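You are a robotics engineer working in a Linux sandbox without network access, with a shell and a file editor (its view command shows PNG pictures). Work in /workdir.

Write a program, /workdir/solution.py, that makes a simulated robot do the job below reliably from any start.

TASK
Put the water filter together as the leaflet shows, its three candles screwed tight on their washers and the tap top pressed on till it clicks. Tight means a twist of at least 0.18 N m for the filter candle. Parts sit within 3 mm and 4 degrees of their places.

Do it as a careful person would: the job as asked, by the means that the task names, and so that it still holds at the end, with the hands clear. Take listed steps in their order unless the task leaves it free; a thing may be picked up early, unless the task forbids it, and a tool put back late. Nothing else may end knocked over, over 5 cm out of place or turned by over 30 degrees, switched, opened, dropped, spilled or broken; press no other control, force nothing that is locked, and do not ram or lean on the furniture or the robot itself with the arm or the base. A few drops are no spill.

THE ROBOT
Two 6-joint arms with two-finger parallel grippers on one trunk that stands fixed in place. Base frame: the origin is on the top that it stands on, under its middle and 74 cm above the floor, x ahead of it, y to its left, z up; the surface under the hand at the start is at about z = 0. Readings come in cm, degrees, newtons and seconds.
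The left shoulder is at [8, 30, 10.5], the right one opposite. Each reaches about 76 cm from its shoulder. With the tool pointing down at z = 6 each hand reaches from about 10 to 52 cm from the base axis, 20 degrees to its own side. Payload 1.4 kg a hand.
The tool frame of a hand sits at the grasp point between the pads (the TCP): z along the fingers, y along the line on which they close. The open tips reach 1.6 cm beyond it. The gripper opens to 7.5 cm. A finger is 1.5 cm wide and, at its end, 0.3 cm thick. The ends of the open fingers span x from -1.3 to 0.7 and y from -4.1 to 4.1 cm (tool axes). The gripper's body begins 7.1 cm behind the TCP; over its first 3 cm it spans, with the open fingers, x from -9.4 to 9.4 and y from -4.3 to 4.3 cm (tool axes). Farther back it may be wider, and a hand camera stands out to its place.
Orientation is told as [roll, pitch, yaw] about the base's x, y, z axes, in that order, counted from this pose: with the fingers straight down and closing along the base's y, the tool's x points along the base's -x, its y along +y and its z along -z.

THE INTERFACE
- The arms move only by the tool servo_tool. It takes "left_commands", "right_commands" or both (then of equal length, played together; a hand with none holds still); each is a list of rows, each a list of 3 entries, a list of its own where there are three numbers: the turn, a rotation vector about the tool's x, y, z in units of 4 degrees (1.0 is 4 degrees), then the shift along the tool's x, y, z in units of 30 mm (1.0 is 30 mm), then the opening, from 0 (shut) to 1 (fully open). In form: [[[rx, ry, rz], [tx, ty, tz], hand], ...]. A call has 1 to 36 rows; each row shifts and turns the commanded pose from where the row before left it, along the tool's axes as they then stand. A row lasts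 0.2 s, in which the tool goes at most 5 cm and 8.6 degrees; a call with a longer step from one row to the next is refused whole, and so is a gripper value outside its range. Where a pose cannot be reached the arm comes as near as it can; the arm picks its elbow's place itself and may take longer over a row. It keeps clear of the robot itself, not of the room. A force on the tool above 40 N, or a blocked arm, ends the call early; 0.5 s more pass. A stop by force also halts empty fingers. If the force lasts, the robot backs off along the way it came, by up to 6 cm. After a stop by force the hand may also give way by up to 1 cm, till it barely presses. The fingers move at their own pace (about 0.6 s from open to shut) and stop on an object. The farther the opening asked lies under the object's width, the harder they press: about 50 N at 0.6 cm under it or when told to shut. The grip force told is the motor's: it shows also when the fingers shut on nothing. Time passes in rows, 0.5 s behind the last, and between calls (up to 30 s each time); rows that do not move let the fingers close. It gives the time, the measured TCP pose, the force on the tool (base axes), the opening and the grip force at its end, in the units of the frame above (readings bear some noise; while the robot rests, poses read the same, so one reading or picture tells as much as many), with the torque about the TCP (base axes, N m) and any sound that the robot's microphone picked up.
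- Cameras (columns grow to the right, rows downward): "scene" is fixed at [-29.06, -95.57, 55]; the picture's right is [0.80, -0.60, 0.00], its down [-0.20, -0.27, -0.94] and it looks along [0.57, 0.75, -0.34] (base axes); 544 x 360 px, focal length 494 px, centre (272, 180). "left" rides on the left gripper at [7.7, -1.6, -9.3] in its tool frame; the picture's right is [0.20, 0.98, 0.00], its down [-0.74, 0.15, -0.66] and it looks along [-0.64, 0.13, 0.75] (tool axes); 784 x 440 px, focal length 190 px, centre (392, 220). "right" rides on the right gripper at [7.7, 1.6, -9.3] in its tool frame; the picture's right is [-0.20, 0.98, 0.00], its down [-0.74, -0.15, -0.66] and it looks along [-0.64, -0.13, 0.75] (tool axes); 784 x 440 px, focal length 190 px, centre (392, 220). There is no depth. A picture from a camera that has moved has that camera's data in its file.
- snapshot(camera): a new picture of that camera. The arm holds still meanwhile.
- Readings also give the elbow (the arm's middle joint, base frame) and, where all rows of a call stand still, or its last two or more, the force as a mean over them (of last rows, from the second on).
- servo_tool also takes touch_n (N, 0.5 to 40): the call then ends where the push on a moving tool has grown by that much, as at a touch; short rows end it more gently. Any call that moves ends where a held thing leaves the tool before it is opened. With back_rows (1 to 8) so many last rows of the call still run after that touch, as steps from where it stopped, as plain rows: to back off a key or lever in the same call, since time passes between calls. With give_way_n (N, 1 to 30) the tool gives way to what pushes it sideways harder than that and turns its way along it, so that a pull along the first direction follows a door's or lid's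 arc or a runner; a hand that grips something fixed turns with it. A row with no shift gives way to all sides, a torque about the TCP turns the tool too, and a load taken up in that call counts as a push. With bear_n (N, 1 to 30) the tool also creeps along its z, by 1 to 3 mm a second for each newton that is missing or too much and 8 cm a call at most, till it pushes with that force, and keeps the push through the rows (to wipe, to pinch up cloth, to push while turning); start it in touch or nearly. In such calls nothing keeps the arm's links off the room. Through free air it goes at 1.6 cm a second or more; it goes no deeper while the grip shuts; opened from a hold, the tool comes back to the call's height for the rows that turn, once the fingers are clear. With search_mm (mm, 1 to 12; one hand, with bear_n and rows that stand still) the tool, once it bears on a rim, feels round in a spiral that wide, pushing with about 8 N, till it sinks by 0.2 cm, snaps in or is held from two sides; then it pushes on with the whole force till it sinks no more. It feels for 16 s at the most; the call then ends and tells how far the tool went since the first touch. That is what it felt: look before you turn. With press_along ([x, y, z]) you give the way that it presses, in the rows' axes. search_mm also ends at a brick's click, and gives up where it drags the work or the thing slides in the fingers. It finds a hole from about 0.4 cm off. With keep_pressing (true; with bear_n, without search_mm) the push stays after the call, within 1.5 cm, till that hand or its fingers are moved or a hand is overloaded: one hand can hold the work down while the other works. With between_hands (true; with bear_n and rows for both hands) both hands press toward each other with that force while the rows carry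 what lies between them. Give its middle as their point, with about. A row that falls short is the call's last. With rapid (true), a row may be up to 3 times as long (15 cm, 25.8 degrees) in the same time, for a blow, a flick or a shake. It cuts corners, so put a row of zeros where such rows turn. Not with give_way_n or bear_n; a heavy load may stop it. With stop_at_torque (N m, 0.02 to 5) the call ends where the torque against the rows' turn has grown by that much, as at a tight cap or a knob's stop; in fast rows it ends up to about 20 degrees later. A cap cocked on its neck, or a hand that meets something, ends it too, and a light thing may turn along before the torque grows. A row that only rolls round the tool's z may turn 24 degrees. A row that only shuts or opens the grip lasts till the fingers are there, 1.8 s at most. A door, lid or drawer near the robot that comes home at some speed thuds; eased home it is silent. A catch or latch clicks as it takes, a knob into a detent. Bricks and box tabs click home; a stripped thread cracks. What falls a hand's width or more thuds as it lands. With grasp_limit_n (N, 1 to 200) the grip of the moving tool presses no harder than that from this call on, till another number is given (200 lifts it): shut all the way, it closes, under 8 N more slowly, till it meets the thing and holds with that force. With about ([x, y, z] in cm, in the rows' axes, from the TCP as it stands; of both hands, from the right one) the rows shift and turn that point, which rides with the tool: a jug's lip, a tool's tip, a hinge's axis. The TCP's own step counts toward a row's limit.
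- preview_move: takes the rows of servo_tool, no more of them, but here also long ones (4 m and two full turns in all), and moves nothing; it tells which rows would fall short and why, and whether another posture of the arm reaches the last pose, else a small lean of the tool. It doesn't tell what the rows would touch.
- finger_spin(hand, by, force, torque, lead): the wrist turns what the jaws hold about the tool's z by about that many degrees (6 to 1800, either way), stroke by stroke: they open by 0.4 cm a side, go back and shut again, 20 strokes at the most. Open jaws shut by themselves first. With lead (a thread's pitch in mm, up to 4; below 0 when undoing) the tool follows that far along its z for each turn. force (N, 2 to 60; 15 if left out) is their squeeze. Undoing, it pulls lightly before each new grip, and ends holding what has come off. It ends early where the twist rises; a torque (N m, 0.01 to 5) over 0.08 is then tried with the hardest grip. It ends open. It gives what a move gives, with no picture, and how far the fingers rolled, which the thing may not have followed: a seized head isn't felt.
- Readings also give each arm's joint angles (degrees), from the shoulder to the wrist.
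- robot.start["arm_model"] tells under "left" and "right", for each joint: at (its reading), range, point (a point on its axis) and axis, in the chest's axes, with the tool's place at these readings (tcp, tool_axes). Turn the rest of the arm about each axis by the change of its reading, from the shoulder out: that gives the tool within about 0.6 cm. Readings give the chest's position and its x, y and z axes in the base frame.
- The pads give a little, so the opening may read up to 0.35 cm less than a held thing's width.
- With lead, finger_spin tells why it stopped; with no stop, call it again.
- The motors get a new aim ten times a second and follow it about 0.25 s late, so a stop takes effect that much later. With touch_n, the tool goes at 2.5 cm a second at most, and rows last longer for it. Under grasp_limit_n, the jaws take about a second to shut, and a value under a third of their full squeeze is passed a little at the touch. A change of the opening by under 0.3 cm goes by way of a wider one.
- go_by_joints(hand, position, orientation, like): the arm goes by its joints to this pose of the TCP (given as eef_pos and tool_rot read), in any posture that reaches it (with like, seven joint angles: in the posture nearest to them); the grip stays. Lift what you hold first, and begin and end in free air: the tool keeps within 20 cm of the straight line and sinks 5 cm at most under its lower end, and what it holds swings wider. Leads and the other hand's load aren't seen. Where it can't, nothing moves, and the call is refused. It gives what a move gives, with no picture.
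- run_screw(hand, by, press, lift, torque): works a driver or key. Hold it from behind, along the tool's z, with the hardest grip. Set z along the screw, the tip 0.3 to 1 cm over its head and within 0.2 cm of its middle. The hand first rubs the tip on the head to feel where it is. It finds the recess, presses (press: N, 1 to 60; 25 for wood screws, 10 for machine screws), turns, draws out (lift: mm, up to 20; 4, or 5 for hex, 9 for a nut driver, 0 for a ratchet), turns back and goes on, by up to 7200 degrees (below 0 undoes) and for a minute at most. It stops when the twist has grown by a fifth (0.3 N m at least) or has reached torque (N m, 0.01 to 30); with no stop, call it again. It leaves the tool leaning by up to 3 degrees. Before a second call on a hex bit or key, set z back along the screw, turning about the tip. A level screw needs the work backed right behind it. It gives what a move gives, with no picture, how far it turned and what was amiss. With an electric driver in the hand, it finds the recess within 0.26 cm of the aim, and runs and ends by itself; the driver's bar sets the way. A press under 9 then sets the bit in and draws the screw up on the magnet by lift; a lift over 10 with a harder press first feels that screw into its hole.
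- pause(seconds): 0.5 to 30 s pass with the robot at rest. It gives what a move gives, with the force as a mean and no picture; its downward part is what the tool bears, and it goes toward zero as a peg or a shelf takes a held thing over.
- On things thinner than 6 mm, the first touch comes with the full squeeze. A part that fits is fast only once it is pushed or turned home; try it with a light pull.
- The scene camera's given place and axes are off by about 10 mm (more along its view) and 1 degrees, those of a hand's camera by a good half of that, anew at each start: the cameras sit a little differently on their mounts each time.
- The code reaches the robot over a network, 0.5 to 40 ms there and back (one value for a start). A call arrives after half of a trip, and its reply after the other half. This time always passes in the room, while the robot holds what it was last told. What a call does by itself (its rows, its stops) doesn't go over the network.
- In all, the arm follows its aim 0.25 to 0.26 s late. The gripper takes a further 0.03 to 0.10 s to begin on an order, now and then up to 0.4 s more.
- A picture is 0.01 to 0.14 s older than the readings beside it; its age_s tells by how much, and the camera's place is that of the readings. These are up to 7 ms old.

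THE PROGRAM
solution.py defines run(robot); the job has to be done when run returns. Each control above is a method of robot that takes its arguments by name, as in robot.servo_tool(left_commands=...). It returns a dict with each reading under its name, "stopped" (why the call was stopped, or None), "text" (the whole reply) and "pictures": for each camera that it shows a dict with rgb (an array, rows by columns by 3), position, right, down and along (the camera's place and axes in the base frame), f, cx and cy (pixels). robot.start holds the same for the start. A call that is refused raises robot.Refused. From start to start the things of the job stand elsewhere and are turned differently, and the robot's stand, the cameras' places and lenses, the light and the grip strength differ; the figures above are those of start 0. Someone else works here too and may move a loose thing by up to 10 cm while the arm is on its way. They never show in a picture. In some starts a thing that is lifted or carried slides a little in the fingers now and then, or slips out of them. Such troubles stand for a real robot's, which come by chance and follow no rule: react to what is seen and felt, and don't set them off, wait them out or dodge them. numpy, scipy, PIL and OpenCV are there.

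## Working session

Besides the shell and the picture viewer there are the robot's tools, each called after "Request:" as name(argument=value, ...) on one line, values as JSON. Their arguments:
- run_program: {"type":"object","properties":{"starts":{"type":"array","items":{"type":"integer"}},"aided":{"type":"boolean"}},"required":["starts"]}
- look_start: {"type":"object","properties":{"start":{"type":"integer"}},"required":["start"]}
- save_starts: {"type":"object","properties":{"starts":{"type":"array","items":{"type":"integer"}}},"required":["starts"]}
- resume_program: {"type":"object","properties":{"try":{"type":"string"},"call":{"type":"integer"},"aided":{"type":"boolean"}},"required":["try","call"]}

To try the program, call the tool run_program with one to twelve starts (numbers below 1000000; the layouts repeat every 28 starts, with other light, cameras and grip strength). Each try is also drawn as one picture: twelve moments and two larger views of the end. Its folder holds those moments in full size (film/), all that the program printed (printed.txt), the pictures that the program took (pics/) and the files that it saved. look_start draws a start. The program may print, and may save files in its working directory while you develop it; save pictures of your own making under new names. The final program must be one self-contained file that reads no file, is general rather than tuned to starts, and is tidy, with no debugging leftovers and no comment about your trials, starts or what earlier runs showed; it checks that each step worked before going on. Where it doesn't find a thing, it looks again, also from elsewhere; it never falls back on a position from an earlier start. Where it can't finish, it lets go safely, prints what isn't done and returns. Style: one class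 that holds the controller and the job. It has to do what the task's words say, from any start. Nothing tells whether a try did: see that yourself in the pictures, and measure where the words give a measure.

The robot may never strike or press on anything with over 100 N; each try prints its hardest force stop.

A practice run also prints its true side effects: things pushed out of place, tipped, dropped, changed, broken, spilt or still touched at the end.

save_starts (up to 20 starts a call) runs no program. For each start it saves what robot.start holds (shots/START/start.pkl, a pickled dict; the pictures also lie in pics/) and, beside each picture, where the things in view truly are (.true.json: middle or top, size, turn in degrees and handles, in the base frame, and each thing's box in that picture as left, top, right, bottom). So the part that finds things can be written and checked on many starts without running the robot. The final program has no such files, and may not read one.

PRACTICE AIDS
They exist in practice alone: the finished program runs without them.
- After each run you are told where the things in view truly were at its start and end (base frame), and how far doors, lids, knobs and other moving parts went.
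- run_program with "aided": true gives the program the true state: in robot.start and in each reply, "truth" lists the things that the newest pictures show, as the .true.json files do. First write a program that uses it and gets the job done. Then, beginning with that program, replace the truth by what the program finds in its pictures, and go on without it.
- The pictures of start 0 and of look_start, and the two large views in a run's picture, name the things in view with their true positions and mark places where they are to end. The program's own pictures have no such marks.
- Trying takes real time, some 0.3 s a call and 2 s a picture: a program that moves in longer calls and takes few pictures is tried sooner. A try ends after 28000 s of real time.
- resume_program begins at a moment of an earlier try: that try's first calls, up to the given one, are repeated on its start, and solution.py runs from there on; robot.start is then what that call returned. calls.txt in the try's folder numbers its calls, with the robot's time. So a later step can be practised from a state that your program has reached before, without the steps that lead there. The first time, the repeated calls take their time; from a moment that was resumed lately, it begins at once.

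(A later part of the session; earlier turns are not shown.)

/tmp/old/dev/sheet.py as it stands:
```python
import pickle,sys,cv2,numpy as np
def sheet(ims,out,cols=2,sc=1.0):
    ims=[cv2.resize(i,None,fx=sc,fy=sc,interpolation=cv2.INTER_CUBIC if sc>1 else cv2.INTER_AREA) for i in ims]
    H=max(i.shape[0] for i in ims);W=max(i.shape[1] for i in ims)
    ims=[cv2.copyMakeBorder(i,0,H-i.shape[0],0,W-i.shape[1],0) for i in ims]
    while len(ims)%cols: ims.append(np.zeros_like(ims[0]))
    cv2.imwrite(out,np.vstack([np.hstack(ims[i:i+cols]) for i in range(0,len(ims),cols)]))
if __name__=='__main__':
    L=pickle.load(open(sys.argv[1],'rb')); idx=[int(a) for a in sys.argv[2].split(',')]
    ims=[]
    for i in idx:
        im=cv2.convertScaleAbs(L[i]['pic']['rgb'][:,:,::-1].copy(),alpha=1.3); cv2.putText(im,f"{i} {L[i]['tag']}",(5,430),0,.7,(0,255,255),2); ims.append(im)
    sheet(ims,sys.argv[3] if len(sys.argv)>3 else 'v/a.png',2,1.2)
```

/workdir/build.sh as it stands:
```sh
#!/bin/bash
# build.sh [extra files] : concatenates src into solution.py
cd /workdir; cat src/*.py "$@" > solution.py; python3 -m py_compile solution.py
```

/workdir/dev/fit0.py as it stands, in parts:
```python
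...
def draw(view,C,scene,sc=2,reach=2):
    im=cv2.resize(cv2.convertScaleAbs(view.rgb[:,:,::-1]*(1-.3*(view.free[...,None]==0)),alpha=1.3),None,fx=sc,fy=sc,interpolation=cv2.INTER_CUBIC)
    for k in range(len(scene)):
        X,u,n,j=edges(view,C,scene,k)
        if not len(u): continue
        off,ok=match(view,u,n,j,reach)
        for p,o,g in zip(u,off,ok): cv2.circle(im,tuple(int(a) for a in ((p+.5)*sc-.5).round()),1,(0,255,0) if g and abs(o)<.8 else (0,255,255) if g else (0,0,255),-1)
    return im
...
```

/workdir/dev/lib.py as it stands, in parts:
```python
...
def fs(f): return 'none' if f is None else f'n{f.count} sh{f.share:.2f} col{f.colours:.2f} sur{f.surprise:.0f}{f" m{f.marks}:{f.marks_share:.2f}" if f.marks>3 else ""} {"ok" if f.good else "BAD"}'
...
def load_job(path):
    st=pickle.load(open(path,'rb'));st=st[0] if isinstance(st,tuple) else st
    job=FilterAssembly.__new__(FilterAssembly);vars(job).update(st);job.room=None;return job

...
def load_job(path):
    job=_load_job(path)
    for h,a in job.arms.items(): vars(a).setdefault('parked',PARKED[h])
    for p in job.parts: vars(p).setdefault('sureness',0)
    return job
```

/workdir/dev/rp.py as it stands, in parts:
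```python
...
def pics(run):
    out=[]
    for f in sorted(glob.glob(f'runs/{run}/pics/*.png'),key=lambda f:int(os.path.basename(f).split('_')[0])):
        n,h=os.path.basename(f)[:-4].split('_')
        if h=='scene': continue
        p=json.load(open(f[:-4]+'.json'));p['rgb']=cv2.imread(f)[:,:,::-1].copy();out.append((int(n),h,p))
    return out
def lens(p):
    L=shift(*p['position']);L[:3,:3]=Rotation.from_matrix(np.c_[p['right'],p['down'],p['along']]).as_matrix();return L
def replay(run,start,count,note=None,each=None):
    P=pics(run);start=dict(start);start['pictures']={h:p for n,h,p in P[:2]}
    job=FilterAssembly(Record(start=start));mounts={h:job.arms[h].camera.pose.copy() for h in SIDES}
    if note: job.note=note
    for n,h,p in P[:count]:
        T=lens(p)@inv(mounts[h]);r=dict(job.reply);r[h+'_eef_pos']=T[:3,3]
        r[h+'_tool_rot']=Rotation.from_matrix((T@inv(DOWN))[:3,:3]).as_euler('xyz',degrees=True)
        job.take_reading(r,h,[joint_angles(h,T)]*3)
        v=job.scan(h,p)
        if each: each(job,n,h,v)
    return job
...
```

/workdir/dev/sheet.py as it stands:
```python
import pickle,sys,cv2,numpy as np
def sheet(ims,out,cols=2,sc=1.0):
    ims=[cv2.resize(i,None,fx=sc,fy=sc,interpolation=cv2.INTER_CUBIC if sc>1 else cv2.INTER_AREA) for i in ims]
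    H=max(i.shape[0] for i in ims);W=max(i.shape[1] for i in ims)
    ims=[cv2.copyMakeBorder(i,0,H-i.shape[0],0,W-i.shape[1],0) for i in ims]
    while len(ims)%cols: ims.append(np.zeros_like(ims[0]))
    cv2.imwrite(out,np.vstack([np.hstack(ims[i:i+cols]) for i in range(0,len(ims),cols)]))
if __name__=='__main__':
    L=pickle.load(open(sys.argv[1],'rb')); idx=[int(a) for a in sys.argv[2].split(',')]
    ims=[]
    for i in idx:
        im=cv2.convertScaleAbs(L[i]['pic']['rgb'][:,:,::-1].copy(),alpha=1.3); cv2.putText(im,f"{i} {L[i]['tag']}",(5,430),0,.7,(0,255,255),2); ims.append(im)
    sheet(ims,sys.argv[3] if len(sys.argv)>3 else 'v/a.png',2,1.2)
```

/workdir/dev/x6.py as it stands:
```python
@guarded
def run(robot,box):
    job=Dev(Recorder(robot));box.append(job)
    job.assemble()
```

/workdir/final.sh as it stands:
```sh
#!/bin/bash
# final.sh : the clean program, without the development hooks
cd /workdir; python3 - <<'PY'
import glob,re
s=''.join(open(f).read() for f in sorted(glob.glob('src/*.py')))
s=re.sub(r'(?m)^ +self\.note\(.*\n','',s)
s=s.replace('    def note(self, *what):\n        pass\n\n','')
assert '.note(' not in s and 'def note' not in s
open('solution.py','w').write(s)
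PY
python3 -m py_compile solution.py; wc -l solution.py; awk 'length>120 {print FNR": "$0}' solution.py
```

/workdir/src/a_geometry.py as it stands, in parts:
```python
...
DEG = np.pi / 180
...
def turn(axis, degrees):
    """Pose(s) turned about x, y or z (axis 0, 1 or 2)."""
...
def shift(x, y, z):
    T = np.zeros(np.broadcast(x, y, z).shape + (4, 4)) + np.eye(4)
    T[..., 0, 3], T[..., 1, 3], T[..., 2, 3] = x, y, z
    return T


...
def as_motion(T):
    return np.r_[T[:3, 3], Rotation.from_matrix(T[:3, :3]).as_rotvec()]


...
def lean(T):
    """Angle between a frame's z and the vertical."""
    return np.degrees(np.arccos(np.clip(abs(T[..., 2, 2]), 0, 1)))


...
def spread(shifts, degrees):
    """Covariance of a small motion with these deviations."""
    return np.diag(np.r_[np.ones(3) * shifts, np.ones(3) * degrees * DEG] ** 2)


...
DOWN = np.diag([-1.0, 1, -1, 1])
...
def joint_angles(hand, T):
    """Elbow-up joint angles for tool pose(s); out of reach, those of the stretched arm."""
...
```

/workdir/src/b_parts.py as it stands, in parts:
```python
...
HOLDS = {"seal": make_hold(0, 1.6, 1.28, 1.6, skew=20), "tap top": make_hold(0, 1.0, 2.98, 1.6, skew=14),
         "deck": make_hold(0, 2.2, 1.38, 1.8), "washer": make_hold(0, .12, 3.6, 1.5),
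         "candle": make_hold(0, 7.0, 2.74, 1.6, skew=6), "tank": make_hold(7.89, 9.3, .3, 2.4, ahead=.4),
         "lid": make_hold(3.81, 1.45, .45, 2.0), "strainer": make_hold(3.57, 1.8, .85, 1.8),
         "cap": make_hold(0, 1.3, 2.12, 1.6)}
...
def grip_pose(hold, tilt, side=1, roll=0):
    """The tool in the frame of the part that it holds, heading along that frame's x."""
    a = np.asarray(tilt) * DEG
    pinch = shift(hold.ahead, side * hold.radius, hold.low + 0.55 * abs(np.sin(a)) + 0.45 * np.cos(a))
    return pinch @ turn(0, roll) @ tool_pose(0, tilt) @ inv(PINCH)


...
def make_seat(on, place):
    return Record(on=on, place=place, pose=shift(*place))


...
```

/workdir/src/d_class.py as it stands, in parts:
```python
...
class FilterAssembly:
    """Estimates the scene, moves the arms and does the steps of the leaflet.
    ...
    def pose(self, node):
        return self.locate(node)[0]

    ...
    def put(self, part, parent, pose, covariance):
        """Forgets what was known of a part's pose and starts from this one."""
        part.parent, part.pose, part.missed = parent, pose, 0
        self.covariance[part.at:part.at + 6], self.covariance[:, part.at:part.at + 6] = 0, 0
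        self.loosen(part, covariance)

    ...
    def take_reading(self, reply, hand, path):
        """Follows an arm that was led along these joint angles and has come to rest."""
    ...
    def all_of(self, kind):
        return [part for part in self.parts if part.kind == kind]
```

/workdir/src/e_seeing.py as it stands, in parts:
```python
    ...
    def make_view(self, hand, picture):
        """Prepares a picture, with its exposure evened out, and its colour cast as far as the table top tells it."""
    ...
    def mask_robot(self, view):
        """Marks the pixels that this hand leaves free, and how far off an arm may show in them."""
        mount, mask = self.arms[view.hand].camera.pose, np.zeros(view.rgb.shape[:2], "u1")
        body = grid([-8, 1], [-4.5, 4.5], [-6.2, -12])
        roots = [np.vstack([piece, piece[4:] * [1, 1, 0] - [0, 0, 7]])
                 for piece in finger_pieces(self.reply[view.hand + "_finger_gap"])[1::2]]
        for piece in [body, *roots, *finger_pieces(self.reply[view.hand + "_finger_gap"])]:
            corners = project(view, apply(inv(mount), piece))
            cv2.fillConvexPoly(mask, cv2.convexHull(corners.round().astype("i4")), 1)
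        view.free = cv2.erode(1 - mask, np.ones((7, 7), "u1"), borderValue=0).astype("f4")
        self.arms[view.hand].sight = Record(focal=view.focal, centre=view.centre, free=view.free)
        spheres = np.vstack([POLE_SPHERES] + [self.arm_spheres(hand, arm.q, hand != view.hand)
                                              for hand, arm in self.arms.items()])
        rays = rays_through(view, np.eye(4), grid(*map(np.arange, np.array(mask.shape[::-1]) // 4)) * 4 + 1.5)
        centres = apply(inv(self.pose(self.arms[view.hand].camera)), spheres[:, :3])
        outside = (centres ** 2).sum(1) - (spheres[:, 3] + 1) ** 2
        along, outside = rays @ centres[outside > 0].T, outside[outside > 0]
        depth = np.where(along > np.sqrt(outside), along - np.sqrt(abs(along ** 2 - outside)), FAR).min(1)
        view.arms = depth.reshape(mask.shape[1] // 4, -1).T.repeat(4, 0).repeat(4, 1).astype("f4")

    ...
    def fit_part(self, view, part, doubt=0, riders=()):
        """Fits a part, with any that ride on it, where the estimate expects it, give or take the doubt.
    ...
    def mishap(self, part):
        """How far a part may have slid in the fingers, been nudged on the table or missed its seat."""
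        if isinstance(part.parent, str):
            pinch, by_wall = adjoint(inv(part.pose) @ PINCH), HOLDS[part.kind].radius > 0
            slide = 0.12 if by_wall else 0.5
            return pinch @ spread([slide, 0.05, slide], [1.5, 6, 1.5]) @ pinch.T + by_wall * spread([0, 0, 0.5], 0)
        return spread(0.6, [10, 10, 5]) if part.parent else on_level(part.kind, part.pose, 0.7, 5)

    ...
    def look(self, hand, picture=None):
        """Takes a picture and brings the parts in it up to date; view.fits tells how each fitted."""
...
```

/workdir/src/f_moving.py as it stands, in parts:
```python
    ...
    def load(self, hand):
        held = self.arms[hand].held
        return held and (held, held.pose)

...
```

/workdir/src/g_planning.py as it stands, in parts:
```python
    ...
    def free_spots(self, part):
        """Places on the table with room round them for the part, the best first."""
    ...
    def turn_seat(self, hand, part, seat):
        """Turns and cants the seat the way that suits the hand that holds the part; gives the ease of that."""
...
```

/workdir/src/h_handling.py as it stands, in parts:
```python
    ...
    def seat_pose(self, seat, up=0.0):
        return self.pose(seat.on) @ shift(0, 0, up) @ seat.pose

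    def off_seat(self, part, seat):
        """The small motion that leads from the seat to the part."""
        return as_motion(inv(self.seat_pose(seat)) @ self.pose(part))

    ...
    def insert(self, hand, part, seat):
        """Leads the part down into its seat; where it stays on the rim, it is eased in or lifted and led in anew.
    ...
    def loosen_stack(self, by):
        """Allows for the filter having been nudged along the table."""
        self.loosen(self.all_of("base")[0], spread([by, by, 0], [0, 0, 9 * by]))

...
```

```bash
cd /workdir && mkdir -p v && python3 - <<'EOF'
import cv2,sys
sys.path.insert(0,'dev')
from sheet import sheet
ims=[]
for n in (596,604,606,613,615,617,619,621,625,627,632,634):
    im=cv2.imread(f'runs/058_start146/pics/{n}_right.png');im=cv2.convertScaleAbs(im[60:440,160:620],alpha=1.4);cv2.putText(im,str(n),(5,25),0,.8,(0,255,255),2);ims.append(im)
sheet(ims,'v/a.png',4,1.0)
EOF
sed -n 80,140p dev/harness.py; cat dev/x9.py
```

```text
            p,v,fits,m=a;t=truth_of(s,p);b=m.argmin();names=['up','down']+[str(y) for y in range(0,360,15)];W=rests(p.kind)[:,:3,2]
            if len(m)<len(W): W=np.delete(W,1,0);names.remove('down')
            o=np.where(W@W[b]<.7,m,99).argmin()
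            C=s.pose(s.arms[v.hand].camera);w=C[:3,3]-middle(p.kind,s.pose(p))
            say(n,'STUDY',p.kind,names[b],round(m[b],2),'next',names[o],round(m[o],2),'dist',round(norm(w)),'along',round(unit(w)@W[b],2),t and (t['tilt'],t['yaw']))
            v.sightings=None;pickle.dump((v,C,s.pose(p),p.kind,getattr(p,'laid',None)),open(f'st_{n:04d}.pkl','wb'))
        elif what=='mount':
            if a[1] is None or a[1].share<.9: say(n,'MOUNT',a[0],a[1] and (round(a[1].share,2),round(a[1].misfit,2)),a[2])
        elif what=='mishap':
            p,f,o=a;say(n,'MISHAP',p.kind,getattr(p.parent,'kind',p.parent),fs(f),'->',fs(o),o.motion[:3],(o.motion[3:]/DEG).round(1))
        elif what=='settle':
            d=norm((s.pose(a[0])-a[1])[:3,3])
            if d>.6: say(n,'MISS',round(d,2),s.reply[a[0]+'_contact_force'])
        elif what=='plan':
            p=a[0];say(n,'plan',p.part.kind,s.pose(p.part)[:3,3].round(1),p.hand,round(p.ease,2),('DRAG',p.goal[:2,3],heading(p.goal[:2,0])) if p.part.kind=='base' else 'side' if p.hold is not HOLDS[p.part.kind] else '','tilt',round(lean(p.grip)),'yaw',round(heading(p.grip[:2,1])-90),getattr(p,'spot',''))
        elif what=='step':
            s.steps=getattr(s,'steps',-1)+1;s.checkpoint(str(s.steps));say(n,'STEP',a[0],'t',s.reply['time_s'],'cpu',round(time.process_time()))
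        elif what=='setback':
            say(n,'SETBACK',a[0],[f.name for f in traceback.extract_tb(a[0].__traceback__)][1:]);s.checkpoint(f's{n}')
            for m,blob in RECENT: open(f'lk_{m:04d}.pkl','wb').write(blob)
        elif what!='try': say(n,what,*a)
    def look(s,hand,picture=None):
        picture=picture or s.robot.snapshot(camera=hand)["pictures"][hand]
        st=state(s);RECENT.append((s.robot.n,pickle.dumps((st,hand,picture,s.robot.log[-1][2].get('truth')))))
        return super().look(hand,picture)
    def checkpoint(s,name,**more):
        pickle.dump((state(s),s.robot.n,more),open(f'ck_{name}.pkl','wb'));say('checkpoint',name,'call',s.robot.n)
def resume(robot,run,name):
    st,n,more=pickle.load(open(f'/workdir/runs/{run}/ck_{name}.pkl','rb'))
    job=Dev.__new__(Dev);vars(job).update(st);job.room=None
    f=f'/workdir/runs/{run}/sightings.pkl'
    job.sightings=[Record(**{k:np.unpackbits(v).reshape(440,784).astype('f4') if k in('wood','surely','open') else v for k,v in d.items()}) for d in pickle.load(open(f,'rb'))][:len(job.sightings)]
    job.robot=Recorder(robot,n);return job,Record(**more)
def guarded(f):
    def run(robot):
        box=[]
        try: f(robot,box)
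        except Exception: traceback.print_exc(limit=-3)
        if box: pickle.dump([{k:np.packbits(v>0) if k in('wood','surely','open') else v for k,v in vars(x).items()} for x in box[0].sightings],open('sightings.pkl','wb'))
        if box: pickle.dump(box[0].robot.log,open('log.pkl','wb'));box[0].checkpoint('end')
    return run
@guarded
def run(robot,box):
    job=Dev(Recorder(robot));box.append(job)
    job.survey();base=job.all_of('base')[0]
    def force(push,yaw):
        T=base.pose
        def worth():
            m=as_motion(inv(T)@base.pose);return 1-abs(m[5]/DEG-yaw)/80-abs(m[0]-push)/16
        plan=job.drag_plan(worth);say('DRAGPLAN',plan.ease)
        if plan.ease>0:
            job.note('plan',plan);job.persist(None,job.drag,plan)
            t=truth_of(job,base);say('DRAGGED from',T[:2,3],round(heading(T[:2,0])),'goal',plan.goal[:2,3],round(heading(plan.goal[:2,0])),'est',base.pose[:2,3],round(heading(base.pose[:2,0])),'true',t and (true_pose(t)[:2,3],round(heading(true_pose(t)[:2,0])),t['tilt']))
    s=1 if int(base.pose[0,3])%2 else -1
    force(-4,12*s)
    force(7,0)
    job.fit('seal');job.fit('tap top')
    force(0,-24*s)
    force(-7,24*s)
    job.withdraw()
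```

View /workdir/v/a.png

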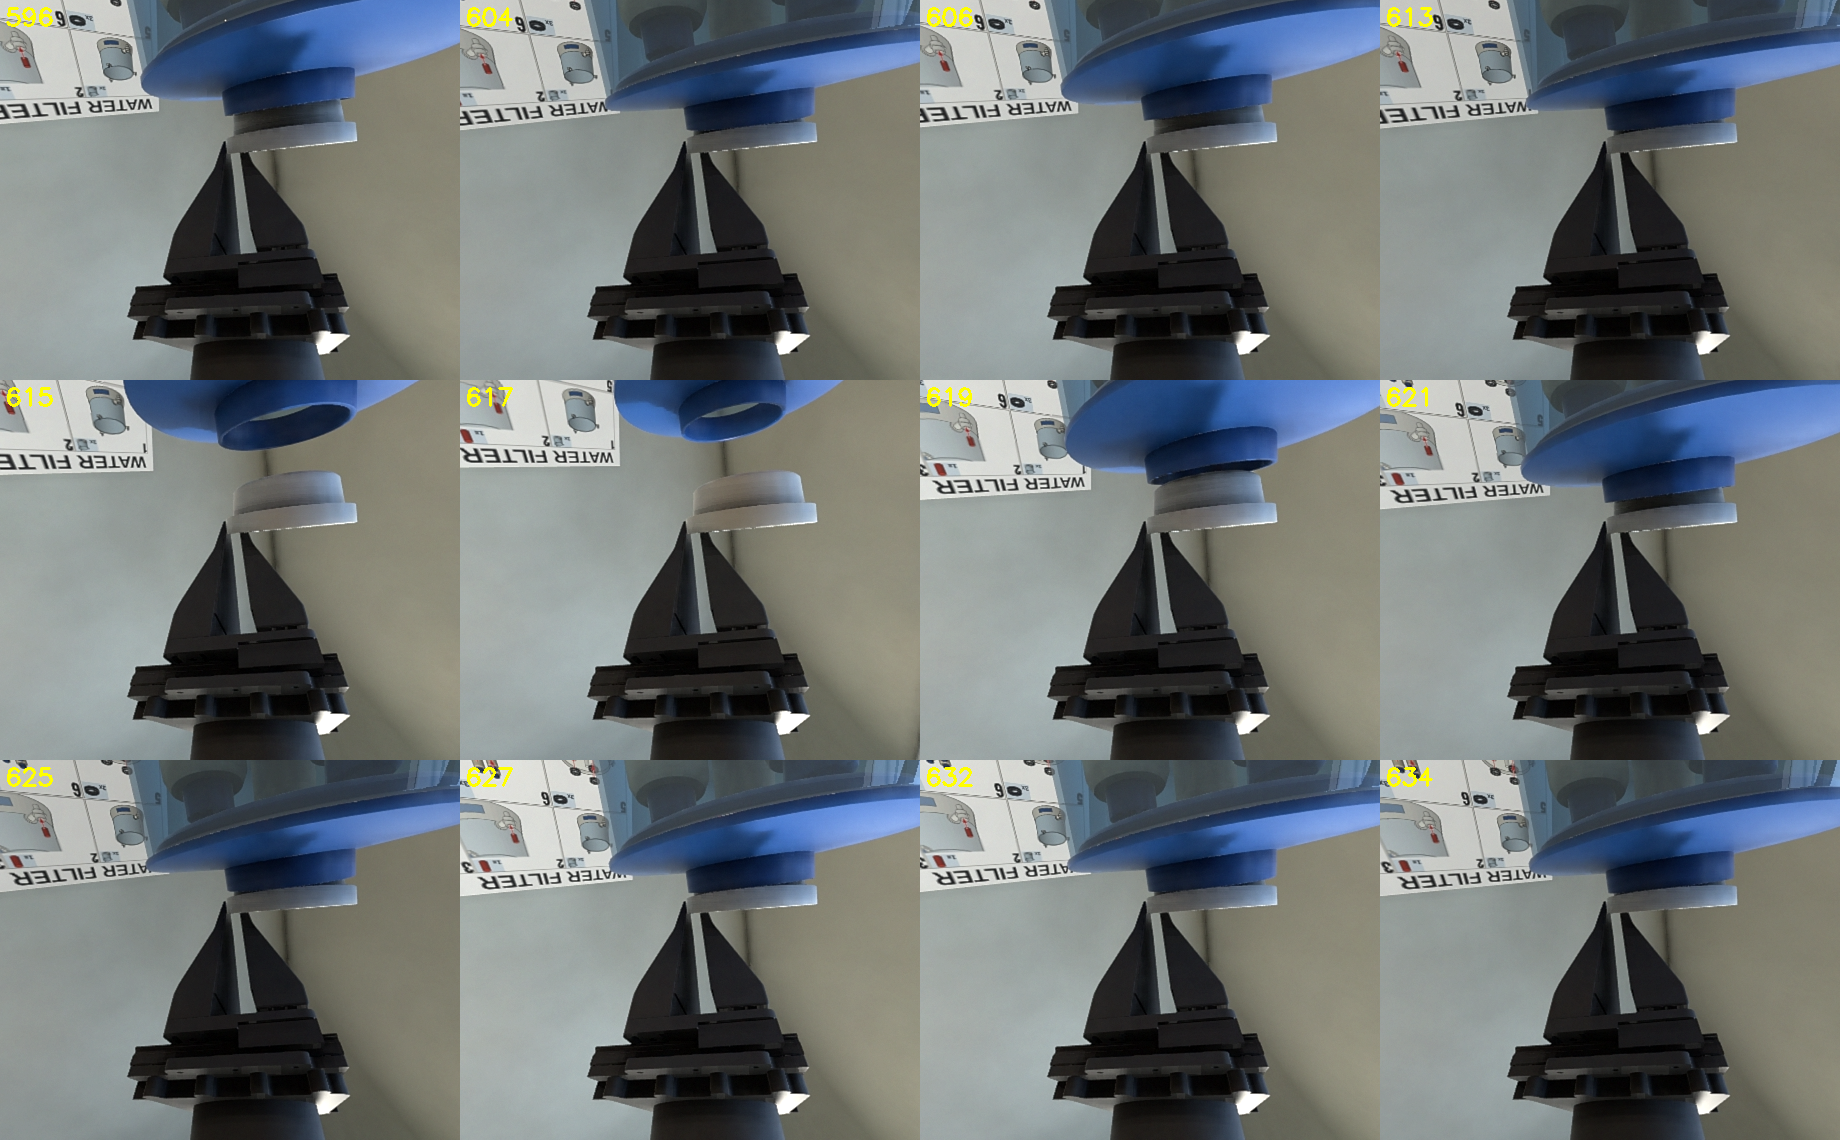

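```bash
cd /workdir && ./build.sh dev/harness.py dev/x6.py
```

```text
(no output)
```

Request:
run_program(starts=[146,127], aided=true)

```text
start 146: the program ran to its end; ended at 837 s after 539 calls; force stops 0; side effects: none; picture: runs/059_start146/film.png
truly, at the start (base frame, cm): water filter base middle [39.7, 5.0, 8.8], turned -90.0 degrees; candle deck middle [26.0, 34.8, 2.1], turned 169.0 degrees; sealing washer middle [33.0, -12.3, 0.4], turned -128.0 degrees; sealing washer middle [24.4, 2.8, 0.4], turned -93.0 degrees; upper tank middle [51.5, 27.9, 5.6], turned 43.0 degrees; filter lid middle [30.5, -25.5, 1.4], turned -90.0 degrees; strainer cup middle [49.4, -10.1, 1.4], turned 6.0 degrees; filler cap middle [47.3, -26.5, 1.5], turned 116.0 degrees; filter candle middle [29.5, 19.1, 4.2], turned 61.0 degrees; filter candle middle [17.0, 8.7, 4.2], turned -106.0 degrees; filter candle middle [18.2, 17.1, 4.2], turned -61.0 degrees; idli mould middle [46.5, -42.3, 2.1], turned -110.0 degrees; idli mould middle [30.0, -43.3, 2.1], turned -55.0 degrees; water filter leaflet middle [66.4, -13.4, 13.3], turned -90.0 degrees; steamer hood middle [51.0, -60.0, 8.8], turned -90.0 degrees; idli mould middle [27.9, -59.0, 2.1], turned -90.0 degrees
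truly, at the end (base frame, cm): water filter base middle [39.5, 5.7, 8.8], turned -96.0 degrees; candle deck middle [41.0, 6.3, 17.4], turned 24.0 degrees; sealing washer middle [43.8, 8.9, 16.8], turned -124.0 degrees; upper tank middle [41.4, 5.5, 22.0], turned 5.0 degrees; filter lid middle [41.4, 5.5, 28.3], turned -63.0 degrees; strainer cup middle [41.4, 5.5, 29.3], turned 20.0 degrees; filler cap middle [41.4, 5.5, 31.5], turned 161.0 degrees; filter candle middle [43.0, 1.6, 21.4], turned 61.0 degrees; filter candle middle [43.8, 8.9, 21.4], turned -56.0 degrees; filter candle middle [37.2, 5.9, 21.4], turned -6.0 degrees; idli mould middle [30.0, -43.3, 2.1], turned -55.0 degrees; idli mould middle [27.9, -59.0, 2.1], turned -90.0 degrees; idli mould middle [46.5, -42.3, 2.1], turned -110.0 degrees; steamer hood middle [51.0, -60.0, 8.8], turned -90.0 degrees; post knob middle [23.0, -72.0, 1.1], turned -90.0 degrees
The water filter is put together; its candles are tight at 0.30, 0.33, 0.36 N m.

start 127: the program ran to its end; ended at 994 s after 631 calls; force stops 0; side effects: none; picture: runs/059_start127/film.png
truly, at the start (base frame, cm): water filter base middle [39.7, 5.0, 8.8], turned -90.0 degrees; tap seal middle [14.6, -2.9, 1.3], turned -162.0 degrees; candle deck middle [33.8, 34.2, 2.1], turned -89.0 degrees; sealing washer middle [36.6, -9.6, 0.4], turned 50.0 degrees; sealing washer middle [13.1, -10.0, 0.4], turned 88.0 degrees; sealing washer middle [27.5, -8.9, 0.4], turned -63.0 degrees; upper tank middle [62.3, 24.4, 5.6], turned -88.0 degrees; filter lid middle [30.5, -25.5, 1.4], turned -90.0 degrees; strainer cup middle [49.1, -12.8, 1.4], turned 88.0 degrees; filler cap middle [48.9, -24.3, 1.5], turned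 -82.0 degrees; filter candle middle [19.3, 32.9, 4.2], turned 63.0 degrees; filter candle middle [30.7, 19.2, 4.2], turned 110.0 degrees; filter candle middle [16.7, 8.0, 4.2], turned 66.0 degrees; idli mould middle [46.5, -42.3, 2.1], turned -110.0 degrees; idli mould middle [30.0, -43.3, 2.1], turned -55.0 degrees; water filter leaflet middle [66.9, -15.0, 13.3], turned -90.0 degrees
truly, at the end (base frame, cm): water filter base middle [39.6, 6.1, 8.8], turned -98.0 degrees; candle deck middle [42.2, 5.8, 17.4], turned -98.0 degrees; upper tank middle [41.5, 5.8, 22.0], turned -113.0 degrees; filter lid middle [41.5, 5.8, 28.3], turned -57.0 degrees; strainer cup middle [41.6, 5.8, 29.3], turned 49.0 degrees; filler cap middle [41.5, 5.8, 31.5], turned -13.0 degrees; tap top middle [29.3, 7.5, 8.7], turned -48.0 degrees; filter candle middle [37.2, 6.5, 21.4], turned -12.0 degrees; filter candle middle [42.9, 2.0, 21.4], turned 74.0 degrees; filter candle middle [44.0, 9.2, 21.4], turned 122.0 degrees; idli mould middle [30.0, -43.3, 2.1], turned -55.0 degrees; idli mould middle [27.9, -59.0, 2.1], turned -90.0 degrees; idli mould middle [46.5, -42.3, 2.1], turned -110.0 degrees; steamer hood middle [51.0, -60.0, 8.8], turned -90.0 degrees
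Setback: the strainer is not where it was.
Setback: the strainer is not where it was.
Setback: the strainer is not where it was.
Setback: the cap needs another grip.
The water filter is put together; its candles are tight at 0.35, 0.32, 0.32 N m.
```

```bash
cd /workdir && ./final.sh >/dev/null; for s in 146 127; do echo == $s; sed -n '/STEP strainer/,/STEP cap/p' runs/059_start$s/notes.txt | cut -c1-260 | head -60; done
```

```text
== 146
485 STEP strainer t 757.1 cpu 58
485 plan strainer [ 48.4 -10.6   0. ] right 1.05  tilt 52 yaw 20 
488 look right tank n34 sh0.55 col0.97 sur17 BAD; candle n14 sh0.53 col0.95 sur1 BAD; lid n50 sh0.63 col0.17 sur1 BAD
490 look right tank n14 sh0.13 col1.00 sur0 BAD; strainer n118 sh0.92 col0.99 sur6 ok; lid n11 sh0.00 col1.00 sur0 BAD
492 MOUNT right (np.float64(0.9), np.float64(0.59)) [0 0 0]
492 look right cap n42 sh0.75 col1.00 sur2 ok; strainer n78 sh0.74 col0.98 sur9 ok
496 shut 0.87 51.8 [0.4, -0.8, 1.0] tip 1.71 [([49.4, -10.2, 1.5], 1)]
497 MISS 0.77 [1.3, 0.0, -1.5]
498 look right tank n14 sh0.00 col1.00 sur0 BAD; strainer n33 sh0.74 col0.99 sur5 ok
500 look right strainer n20 sh0.61 col1.00 sur1 ok; lid n108 sh0.94 col0.99 sur1 ok
502 look right strainer n35 sh0.72 col0.86 sur1 ok; lid n111 sh0.98 col0.99 sur2 ok
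504 look right strainer n56 sh0.75 col0.72 sur3 ok; lid n59 sh0.78 col0.96 sur1 ok
504 hover strainer est [0.03 0.12 1.68] [0.3 0.5 0.6] sig [0.06 0.05 0.04] true [-0.02  0.13  1.36] 4 0 F [0.0, 0.2, -0.7]
505 hover strainer est [ 0.13 -0.02  2.63] [ 0.3 -0.7 -0.1] sig [0.07 0.06 0.07] true [-0.03 -0.14  2.27] 5 0 F [0.7, -0.7, -0.9]
506 hover strainer est [ 0.21 -0.01  2.32] [-0.  -0.  -0.1] sig [0.07 0.07 0.08] true [ 0.07 -0.08  1.96] 4 0 F [-2.0, -1.4, -3.7]
508 lower strainer est [ 0.15 -0.05  0.33] [-0.5  0.7 -0.1] sig [0.08 0.08 0.09] true [-0.03 -0.03  0.06] 4 0 F [0.3, 0.9, 1.7] 0.65 0
509 lower strainer est [ 0.17 -0.03 -0.02] [ 0.1 -0.3 -0.1] sig [0.08 0.08 0.1 ] true [-0.05 -0.04 -0.34] 5 0 F [0.1, 0.5, 1.0] -0.35 0
513 look right strainer n134 sh0.97 col0.87 sur0 ok; lid n33 sh0.97 col0.99 sur1 ok
513 seated strainer est [ 0.02 -0.02 -0.  ] [ 0.  -0.1 -0. ] sig [0.1  0.06 0.05] true [-0.02  0.04  0.04] 0 0 F [-1.7, -2.1, -3.4]
checkpoint 12 call 513
513 STEP cap t 797.3 cpu 62
== 127
500 STEP strainer t 792.0 cpu 56
500 plan strainer [ 49.7 -12.3  -0. ] left 1.05  tilt 52 yaw -10 
502 look left tank n10 sh0.53 col0.89 sur5 BAD; lid n11 sh0.00 col0.00 sur0 BAD
504 look left strainer n111 sh0.92 col0.99 sur3 ok; cap n63 sh0.94 col0.91 sur9 ok
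506 MOUNT left (np.float64(0.89), np.float64(0.55)) [0 0 0]
506 MISHAP cap None n75 sh0.91 col0.91 sur13 ok -> n80 sh0.88 col0.90 sur7 ok [-0.34  0.26  0.05] [-0.5 -0.8 -0.5]
506 look left strainer n43 sh0.25 col1.00 sur2 BAD; cap n80 sh0.88 col0.90 sur7 ok
506 SETBACK the strainer is not where it was ['place', 'fetch', 'pick', 'confirm']
checkpoint s506 call 506
508 look left strainer n77 sh0.90 col1.00 sur5 ok; cap n60 sh0.90 col0.89 sur4 ok
508 plan strainer [ 49.7 -12.3  -0. ] left 1.05  tilt 52 yaw -10 
510 look left strainer n98 sh0.92 col0.99 sur3 ok; cap n64 sh0.92 col0.90 sur5 ok
512 MOUNT left (np.float64(0.88), np.float64(0.49)) [0 0 0]
512 look left strainer n58 sh0.67 col1.00 sur5 ok; cap n57 sh0.86 col0.89 sur3 ok
516 shut 0.85 50.1 [0.6, 0.3, -0.3] tip 1.64 [([49.0, -12.8, 1.5], 2)]
518 MISHAP strainer left n11 sh0.50 col1.00 sur4 BAD -> n30 sh0.95 col1.00 sur8 ok [-0.68 -0.02 -0.81] [ 0.  14.8 -0.6]
518 look left strainer n30 sh0.95 col1.00 sur8 ok; cap n64 sh0.94 col0.93 sur1 ok
520 look left strainer n34 sh0.00 col1.00 sur0 BAD
520 SETBACK the strainer is not where it was ['place', 'hover', 'come_near', 'confirm']
checkpoint s520 call 520
522 MISHAP strainer left n36 sh0.15 col1.00 sur4 BAD -> n25 sh0.89 col1.00 sur5 ok [-0.08  0.09  1.66] [1.9 1.6 0.1]
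522 look left strainer n25 sh0.89 col1.00 sur5 ok
524 look left deck n14 sh0.50 col0.96 sur0 BAD; strainer n25 sh0.86 col1.00 sur0 ok; tank n26 sh0.53 col0.85 sur1 BAD; candle n31 sh0.00 col0.95 sur0 BAD
526 look left strainer n24 sh0.91 col1.00 sur0 ok; tank n15 sh0.30 col1.00 sur1 BAD; lid n88 sh0.67 col0.91 sur1 ok
528 MISHAP strainer left n22 sh0.00 col0.93 sur0 BAD -> n28 sh0.73 col0.84 sur1 ok [-0.13  0.05 -0.18] [-0.4 -1.3  1. ]
528 look left strainer n28 sh0.73 col0.84 sur1 ok; tank n20 sh0.40 col0.92 sur3 BAD; lid n66 sh0.75 col0.90 sur1 ok
528 hover strainer est [-0.12  0.08  1.71] [-0.1 -0.9  1.1] sig [0.19 0.08 0.07] true [-0.04 -0.11  0.24] 2 0 F [0.9, -1.0, 0.0]
529 hover strainer est [-0.04 -0.06  2.23] [-0.2 -0.1  0.2] sig [0.19 0.09 0.09] true [ 0.05 -0.07  0.84] 1 0 F [-1.1, 0.9, -0.7]
530 lower strainer est [ 0.02 -0.02  1.48] [-0.4 -1.3  0. ] sig [0.2 0.1 0.1] true [ 0.14 -0.02  0.04] 2 0 F [-0.6, -0.1, 3.0] 0.65 0
531 lower strainer est [0.07 0.09 1.46] [-0.6 -1.6 -0. ] sig [0.2 0.1 0.1] true [ 0.14 -0.02  0.04] 2 0 F [-0.5, 0.1, 0.9] 0.65 0.3
532 lower strainer est [0.1  0.23 1.46] [-0.6 -1.7 -0.1] sig [0.2 0.1 0.1] true [ 0.14 -0.02  0.04] 3 0 F [-1.2, 0.0, 2.2] 0.65 0.5
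533 look left tank n19 sh0.42 col0.97 sur2 BAD; lid n77 sh0.73 col0.91 sur11 ok
535 MISHAP strainer left n25 sh0.00 col0.89 sur1 BAD -> n38 sh0.82 col0.78 sur3 ok [-0.19 -0.1  -0.37] [0.7 0.6 0.6]
535 look left strainer n38 sh0.82 col0.78 sur3 ok; tank n22 sh0.43 col0.97 sur3 BAD; lid n66 sh0.72 col0.92 sur2 ok
535 hover strainer est [-0.14  0.11  1.65] [0.3 0.6 0.6] sig [0.15 0.07 0.04] true [ 0.11 -0.06  0.64] 1 0 F [-0.6, 0.7, -0.9]
536 hover strainer est [0.01 0.04 2.26] [ 0.1 -0.1  0.2] sig [0.16 0.08 0.06] true [ 0.24 -0.1   1.14] 1 0 F [0.4, 0.0, -1.4]
537 lower strainer est [0.06 0.07 1.12] [-0.  -0.6  0.2] sig [0.16 0.09 0.08] true [ 0.24 -0.1   0.04] 2 0 F [0.1, 0.0, 2.3] 0.65 0
538 lower strainer est [0.06 0.05 1.14] [-0.3 -0.9 -0.1] sig [0.16 0.09 0.08] true [ 0.33 -0.06  0.04] 2 0 F [0.0, -0.5, 1.1] 0.65 0.3
539 lower strainer est [0.04 0.13 1.15] [-0.4 -0.9 -0.4] sig [0.16 0.09 0.08] true [0.28 0.03 0.04] 2 0 F [-2.0, 0.9, 0.8] 0.65 0.5
540 look left tank n22 sh0.48 col0.97 sur3 BAD; lid n77 sh0.64 col0.91 sur5 ok
542 MISHAP strainer left n32 sh0.21 col0.81 sur1 BAD -> n37 sh0.83 col0.68 sur3 ok [-0.06 -0.11 -0.56] [-0.   2.5 -0.1]
542 look left strainer n37 sh0.83 col0.68 sur3 ok; tank n21 sh0.31 col1.00 sur1 BAD; lid n67 sh0.71 col0.91 sur2 ok
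542 hover strainer est [-0.07 -0.03  1.58] [-0.3  2.3 -0.4] sig [0.17 0.06 0.07] true [0.19 0.   1.04] 2 0 F [-0.2, 0.3, -1.8]
543 lower strainer est [0.03 0.14 0.72] [-0.   0.1 -0.1] sig [0.17 0.08 0.1 ] true [0.28 0.05 0.04] 4 0 F [1.5, -2.5, 1.5] 0.65 0
544 lower strainer est [0.22 0.08 0.8 ] [-0.3 -2.  -0.2] sig [0.17 0.08 0.1 ] true [0.41 0.01 0.04] 6 0 F [-0.3, 0.5, 2.9] -0.35 0
545 lower strainer est [ 0.22 -0.01  0.78] [-0.4 -2.2 -0.5] sig [0.17 0.08 0.1 ] true [0.41 0.01 0.04] 6 0 F [-2.0, -0.1, 1.5] -0.35 0.3
546 lower strainer est [0.2  0.12 0.77] [-0.5 -2.  -0.6] sig [0.17 0.08 0.11] true [0.37 0.1  0.04] 6 0 F [-0.5, 0.3, 1.0] -0.35 0.5
547 look left strainer n10 sh0.00 col0.78 sur0 BAD; tank n16 sh0.55 col0.98 sur3 BAD; lid n85 sh0.69 col0.90 sur10 ok
549 look left strainer n30 sh0.00 col0.74 sur3 BAD; tank n15 sh0.50 col1.00 sur4 BAD; lid n65 sh0.72 col0.93 sur1 ok
549 SETBACK the strainer is not where it was ['place', 'insert', 'line_up', 'confirm']
checkpoint s549 call 549
551 look left lid n122 sh0.98 col0.97 sur2 ok
553 look left strainer n55 sh0.79 col1.00 sur3 ok; cap n30 sh0.64 col0.37 sur3 BAD; candle n34 sh0.67 col0.82 sur3 ok; lid n55 sh0.49 col0.19 sur6 BAD; candle n16 sh0.55 col0.95 sur0 BAD
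555 look left deck n36 sh0.45 col1.00 sur2 BAD; strainer n63 sh0.84 col1.00 sur3 ok; candle n11 sh0.43 col1.00 sur0 BAD
556 lower strainer est [ 0.17 -0.01  0.04] [-0.1 -0.6  0. ] sig [0.34 0.29 0.08] true None 2 None F [-0.9, 0.0, 0.3] -0.3 0.0
560 look left strainer n98 sh0.92 col0.99 sur0 ok; base n145 sh0.85 col0.97 sur2 m10:0.33 BAD; candle n15 sh0.50 col1.00 sur1 BAD
560 plan strainer [44.1 24.   0. ] left 1.51  tilt 48 yaw 0 
562 look left strainer n150 sh0.98 col1.00 sur1 ok; tank n8 sh0.00 col1.00 sur0 BAD
564 look left strainer n76 sh0.88 col1.00 sur1 ok
566 shut 0.85 50.3 [-0.3, 0.4, 0.7] tip 1.71 [([43.9, 23.7, 1.5], 1)]
```

```bash
cd /workdir && cat > dev/t63.py <<'EOF'
from rp import *
job=load_job('runs/059_start146/ck_12.pkl');h='right';arm=job.arms[h]
st=pickle.load(open('shots/135/start.pkl','rb'));L=pickle.load(open('runs/059_start146/log.pkl','rb'))
j0=FilterAssembly(Record(start={**L[0][2]}));mount=j0.arms[h].camera.pose
part=job.all_of('strainer')[0];lid=job.all_of('lid')[0];part.seat=None
P={n:p for n,hh,p in pics('058_start146')}
def goto(n):
    T=lens(P[n])@inv(mount);r=dict(job.reply);r[h+'_eef_pos']=T[:3,3];r[h+'_finger_gap']=.86
    r[h+'_tool_rot']=Rotation.from_matrix((T@inv(DOWN))[:3,:3]).as_euler('xyz',degrees=True)
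    job.take_reading(r,h,[joint_angles(h,T)]*3)
for n in (562,564,566,571,574,576,578,585):
    goto(n);print(n,job.pose(h)[:3,3],round(lean(job.pose(h))))
goto(566);tilt=round(lean(job.pose(h))/4)*4
arm.held=part;arm.gap=0;arm.hold=HOLDS['strainer']
best=None
goto(615);v=job.make_view(h,P[615])
for side in (1,-1):
    G=grip_pose(arm.hold,tilt,side);job.put(part,h,inv(G),spread(.01,.1));f=job.fit_part(v,part,job.mishap(part));print(side,fs(f),f and (f.motion[:3],f.motion[3:]/DEG))
    if f and (best is None or f.share>best[0]): best=f.share,G
G=best[1];job.put(part,h,inv(G),job.mishap(part)*.3);part.gripped=part.pose
job.loosen_stack(.5)
for n in [n for n in P if 571<=n<=690]:
    goto(n);v=job.look(h,P[n]);m=as_motion(G@part.pose);seat=make_seat(lid,(0,0,.96));o=job.off_seat(part,seat);T=inv(job.seat_pose(seat))@job.pose(part)
    print(n,fs(v.fits[part.at]),'in hand',m[:3],(m[3:]/DEG).round(1),'| to seat',T[:3,3],'cant',round(lean(T),1),'tool tilt',round(lean(job.pose(h))))
    if n in(604,615,625): cv2.imwrite(f'v/s{n}.png',draw(job,v)[100:500,500:1200])
sheet([cv2.imread(f'v/s{n}.png') for n in (604,615,625)],'v/a.png',2)
def room():
    return [round(job.turn_seat(h,part,make_seat(None,(*at,0))),2) for at in job.free_spots(part)[:60:5]]
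print('now',room())
for up,pitch in ((0,0),(0,4),(0,8),(0,-4),(0,-8),(.5,0),(1,0),(1.4,0)):
    part.pose=inv(G)@shift(0,0,2.3+up)@turn(1,pitch)@shift(0,0,-2.3);print(up,pitch,room())
EOF
python3 dev/t63.py
```

```text
562 [ 45.18 -15.65  15.65] 52
564 [ 48.95 -14.21   6.76] 52
566 [ 49.02 -14.07   3.61] 52
571 [ 48.65 -14.31   6.71] 51
574 [36.85 -3.85 39.95] 61
576 [42.    1.76 35.6 ] 60
578 [42.48  2.   32.42] 62
585 [42.23  1.88 31.69] 63
1 none None
-1 n19 sh0.59 col0.88 sur1 BAD (array([-0.16,  0.05, -0.05]), array([ 1.21,  4.06, -0.03]))
571 n33 sh0.73 col1.00 sur3 ok in hand [-0.04 -0.02  0.13] [ 0.3  1.2 -0.1] | to seat [ -1.13 -17.39 -24.52] cant 2.4 tool tilt 51
574 n64 sh0.67 col0.97 sur4 ok in hand [-0.02  0.01  0.15] [1.  0.4 0. ] | to seat [-7.2  -2.18  8.91] cant 8.5 tool tilt 61
576 n31 sh0.78 col1.00 sur9 ok in hand [-0.07  0.01  1.67] [ 1.7  2.  -0.1] | to seat [-0.3   0.11  5.98] cant 6.5 tool tilt 60
578 n32 sh0.79 col0.94 sur0 ok in hand [-0.03  0.02  1.7 ] [ 1.8  1.3 -0.1] | to seat [0.28 0.1  2.82] cant 8.4 tool tilt 62
585 n18 sh0.55 col0.88 sur0 BAD in hand [-0.03  0.02  1.7 ] [ 1.8  1.3 -0.1] | to seat [0.03 0.19 2.18] cant 9.3 tool tilt 63
587 n31 sh0.81 col0.95 sur4 ok in hand [-0.05  0.03  1.71] [ 2.1  1.7 -0. ] | to seat [-0.1   0.12  2.4 ] cant 7.1 tool tilt 61
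594 n13 sh0.67 col0.89 sur0 ok in hand [-0.09  0.03  1.7 ] [2.  1.8 0.1] | to seat [-0.01 -0.04  2.13] cant 8.9 tool tilt 63
596 n31 sh0.78 col0.96 sur2 ok in hand [-0.11  0.03  1.71] [2.2 2.  0.3] | to seat [-0.01 -0.03  3.14] cant 8.2 tool tilt 62
604 n13 sh0.70 col0.88 sur1 ok in hand [-0.   0.   1.7] [ 2.1  1.9 -0.4] | to seat [0.08 0.04 2.15] cant 9.4 tool tilt 63
606 n31 sh0.75 col0.96 sur2 ok in hand [-0.    0.01  1.71] [ 2.3  1.9 -0.4] | to seat [-0.03  0.07  2.76] cant 8.0 tool tilt 62
613 n18 sh0.80 col0.87 sur1 ok in hand [-0.02  0.02  1.58] [ 1.3  4.6 -0.6] | to seat [0.07 0.09 2.04] cant 6.6 tool tilt 63
615 n48 sh0.62 col1.00 sur2 ok in hand [-0.04  0.07  1.56] [ 1.6  5.7 -0.7] | to seat [0.06 0.02 6.19] cant 5.7 tool tilt 63
617 n43 sh0.79 col1.00 sur1 ok in hand [-0.06  0.09  1.68] [ 2.5  8.2 -0.8] | to seat [-3.43 -0.76  7.82] cant 2.8 tool tilt 63
619 n48 sh0.76 col0.98 sur0 ok in hand [-0.05  0.09  1.68] [ 2.5  8.3 -0.8] | to seat [-0.04 -0.2   3.88] cant 0.3 tool tilt 60
621 n44 sh0.77 col0.94 sur0 ok in hand [-0.05  0.1   1.68] [ 2.5  8.4 -0.9] | to seat [0.12 0.01 2.6 ] cant 0.3 tool tilt 61
625 n17 sh0.31 col0.88 sur2 BAD in hand [-0.05  0.1   1.68] [ 2.5  8.4 -0.9] | to seat [ 0.06 -0.03  2.04] cant 2.4 tool tilt 63
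627 n14 sh0.36 col0.89 sur2 BAD in hand [-0.05  0.1   1.68] [ 2.5  8.4 -0.9] | to seat [-0.14 -0.14  1.91] cant 0.4 tool tilt 60
632 n19 sh0.62 col0.87 sur10 ok in hand [-0.23  0.16  1.68] [2.4 7.9 0.8] | to seat [-0.12 -0.11  2.01] cant 2.8 tool tilt 63
634 n15 sh0.58 col0.87 sur5 BAD in hand [-0.23  0.16  1.68] [2.4 7.9 0.8] | to seat [-0.33 -0.13  1.86] cant 0.5 tool tilt 60
640 n12 sh0.56 col0.89 sur0 BAD in hand [-0.23  0.16  1.68] [2.4 7.9 0.8] | to seat [-0.15 -0.16  1.94] cant 2.8 tool tilt 63
642 n23 sh0.80 col0.87 sur4 ok in hand [-0.29  0.17  1.67] [2.2 7.5 1.1] | to seat [-0.31 -0.19  1.89] cant 0.9 tool tilt 60
649 n14 sh0.50 col0.88 sur1 BAD in hand [-0.29  0.17  1.67] [2.2 7.5 1.1] | to seat [-0.04 -0.21  1.88] cant 1.7 tool tilt 61
651 n41 sh0.83 col1.00 sur3 ok in hand [-0.5   0.23  1.86] [4.6 7.9 2.2] | to seat [-1.65 -0.32  5.82] cant 2.1 tool tilt 61
653 n37 sh0.83 col1.00 sur0 ok in hand [-0.52  0.23  1.85] [4.6 7.8 2.3] | to seat [-5.12 -1.    7.36] cant 1.7 tool tilt 60
655 n41 sh0.81 col0.96 sur0 ok in hand [-0.53  0.22  1.85] [4.6 8.  2.4] | to seat [-0.69  0.11  3.96] cant 0.8 tool tilt 59
657 n38 sh0.79 col0.91 sur0 ok in hand [-0.54  0.22  1.86] [4.7 8.  2.5] | to seat [-0.24  0.2   2.73] cant 0.5 tool tilt 61
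665 none in hand [-0.54  0.22  1.86] [4.7 8.  2.5] | to seat [-0.39  0.07  1.91] cant 1.4 tool tilt 61
667 n10 sh0.40 col0.87 sur4 BAD in hand [-0.54  0.22  1.86] [4.7 8.  2.5] | to seat [-0.41  0.08  1.8 ] cant 1.1 tool tilt 59
672 none in hand [-0.54  0.22  1.86] [4.7 8.  2.5] | to seat [-0.36 -0.09  1.89] cant 1.7 tool tilt 62
674 n9 sh0.62 col0.89 sur2 ok in hand [-0.52  0.24  1.84] [4.6 7.7 2.3] | to seat [-0.47 -0.16  1.79] cant 0.4 tool tilt 59
679 none in hand [-0.52  0.24  1.84] [4.6 7.7 2.3] | to seat [-0.4  -0.13  1.86] cant 2.3 tool tilt 62
681 n31 sh0.56 col0.89 sur12 BAD in hand [-0.52  0.24  1.84] [4.6 7.7 2.3] | to seat [-0.43 -0.16  1.88] cant 0.6 tool tilt 59
686 none in hand [-0.52  0.24  1.84] [4.6 7.7 2.3] | to seat [-0.31 -0.12  1.88] cant 1.9 tool tilt 62
688 n33 sh0.86 col0.93 sur2 ok in hand [-0.49  0.26  2.03] [6.5 7.6 2.2] | to seat [-3.27 -1.    4.33] cant 15.0 tool tilt 75
690 n33 sh0.86 col1.00 sur0 ok in hand [-0.49  0.26  2.04] [6.5 7.8 2.2] | to seat [-6.88 -2.09  4.81] cant 14.7 tool tilt 75
now [np.float64(-1.0), np.float64(-1.0), np.float64(-1.0), np.float64(-1.0), np.float64(-1.0), np.float64(-1.0), np.float64(-1.0), np.float64(-1.0), np.float64(-1.0), np.float64(-1.0), np.float64(-1.0), np.float64(-1.0)]
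0 0 [np.float64(1.01), np.float64(1.01), np.float64(-1.0), np.float64(-1.0), np.float64(-1.0), np.float64(-1.0), np.float64(0.98), np.float64(-1.0), np.float64(1.02), np.float64(-1.0), np.float64(1.02), np.float64(1.02)]
0 4 [np.float64(0.18), np.float64(0.18), np.float64(-1.0), np.float64(-1.0), np.float64(0.18), np.float64(-1.0), np.float64(0.18), np.float64(-1.0), np.float64(-1.0), np.float64(-1.0), np.float64(0.18), np.float64(0.18)]
0 8 [np.float64(-1.0), np.float64(-1.0), np.float64(-1.0), np.float64(-1.0), np.float64(-1.0), np.float64(-1.0), np.float64(-1.0), np.float64(-1.0), np.float64(-1.0), np.float64(-1.0), np.float64(-1.0), np.float64(-1.0)]
0 -4 [np.float64(1.73), np.float64(1.73), np.float64(-1.0), np.float64(-1.0), np.float64(-1.0), np.float64(-1.0), np.float64(-1.0), np.float64(-1.0), np.float64(1.73), np.float64(-1.0), np.float64(1.69), np.float64(1.73)]
0 -8 [np.float64(1.76), np.float64(1.76), np.float64(1.76), np.float64(-1.0), np.float64(-1.0), np.float64(-1.0), np.float64(-1.0), np.float64(-1.0), np.float64(1.76), np.float64(-1.0), np.float64(-1.0), np.float64(-1.0)]
0.5 0 [np.float64(0.59), np.float64(0.59), np.float64(-1.0), np.float64(-1.0), np.float64(0.59), np.float64(-1.0), np.float64(0.58), np.float64(-1.0), np.float64(-1.0), np.float64(-1.0), np.float64(0.59), np.float64(-1.0)]
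1 0 [np.float64(0.17), np.float64(0.17), np.float64(-1.0), np.float64(-1.0), np.float64(0.17), np.float64(0.17), np.float64(-1.0), np.float64(-1.0), np.float64(-1.0), np.float64(0.17), np.float64(0.17), np.float64(0.17)]
1.4 0 [np.float64(-1.0), np.float64(-1.0), np.float64(-1.0), np.float64(-1.0), np.float64(-1.0), np.float64(-1.0), np.float64(-1.0), np.float64(-1.0), np.float64(-1.0), np.float64(-1.0), np.float64(-1.0), np.float64(-1.0)]
```

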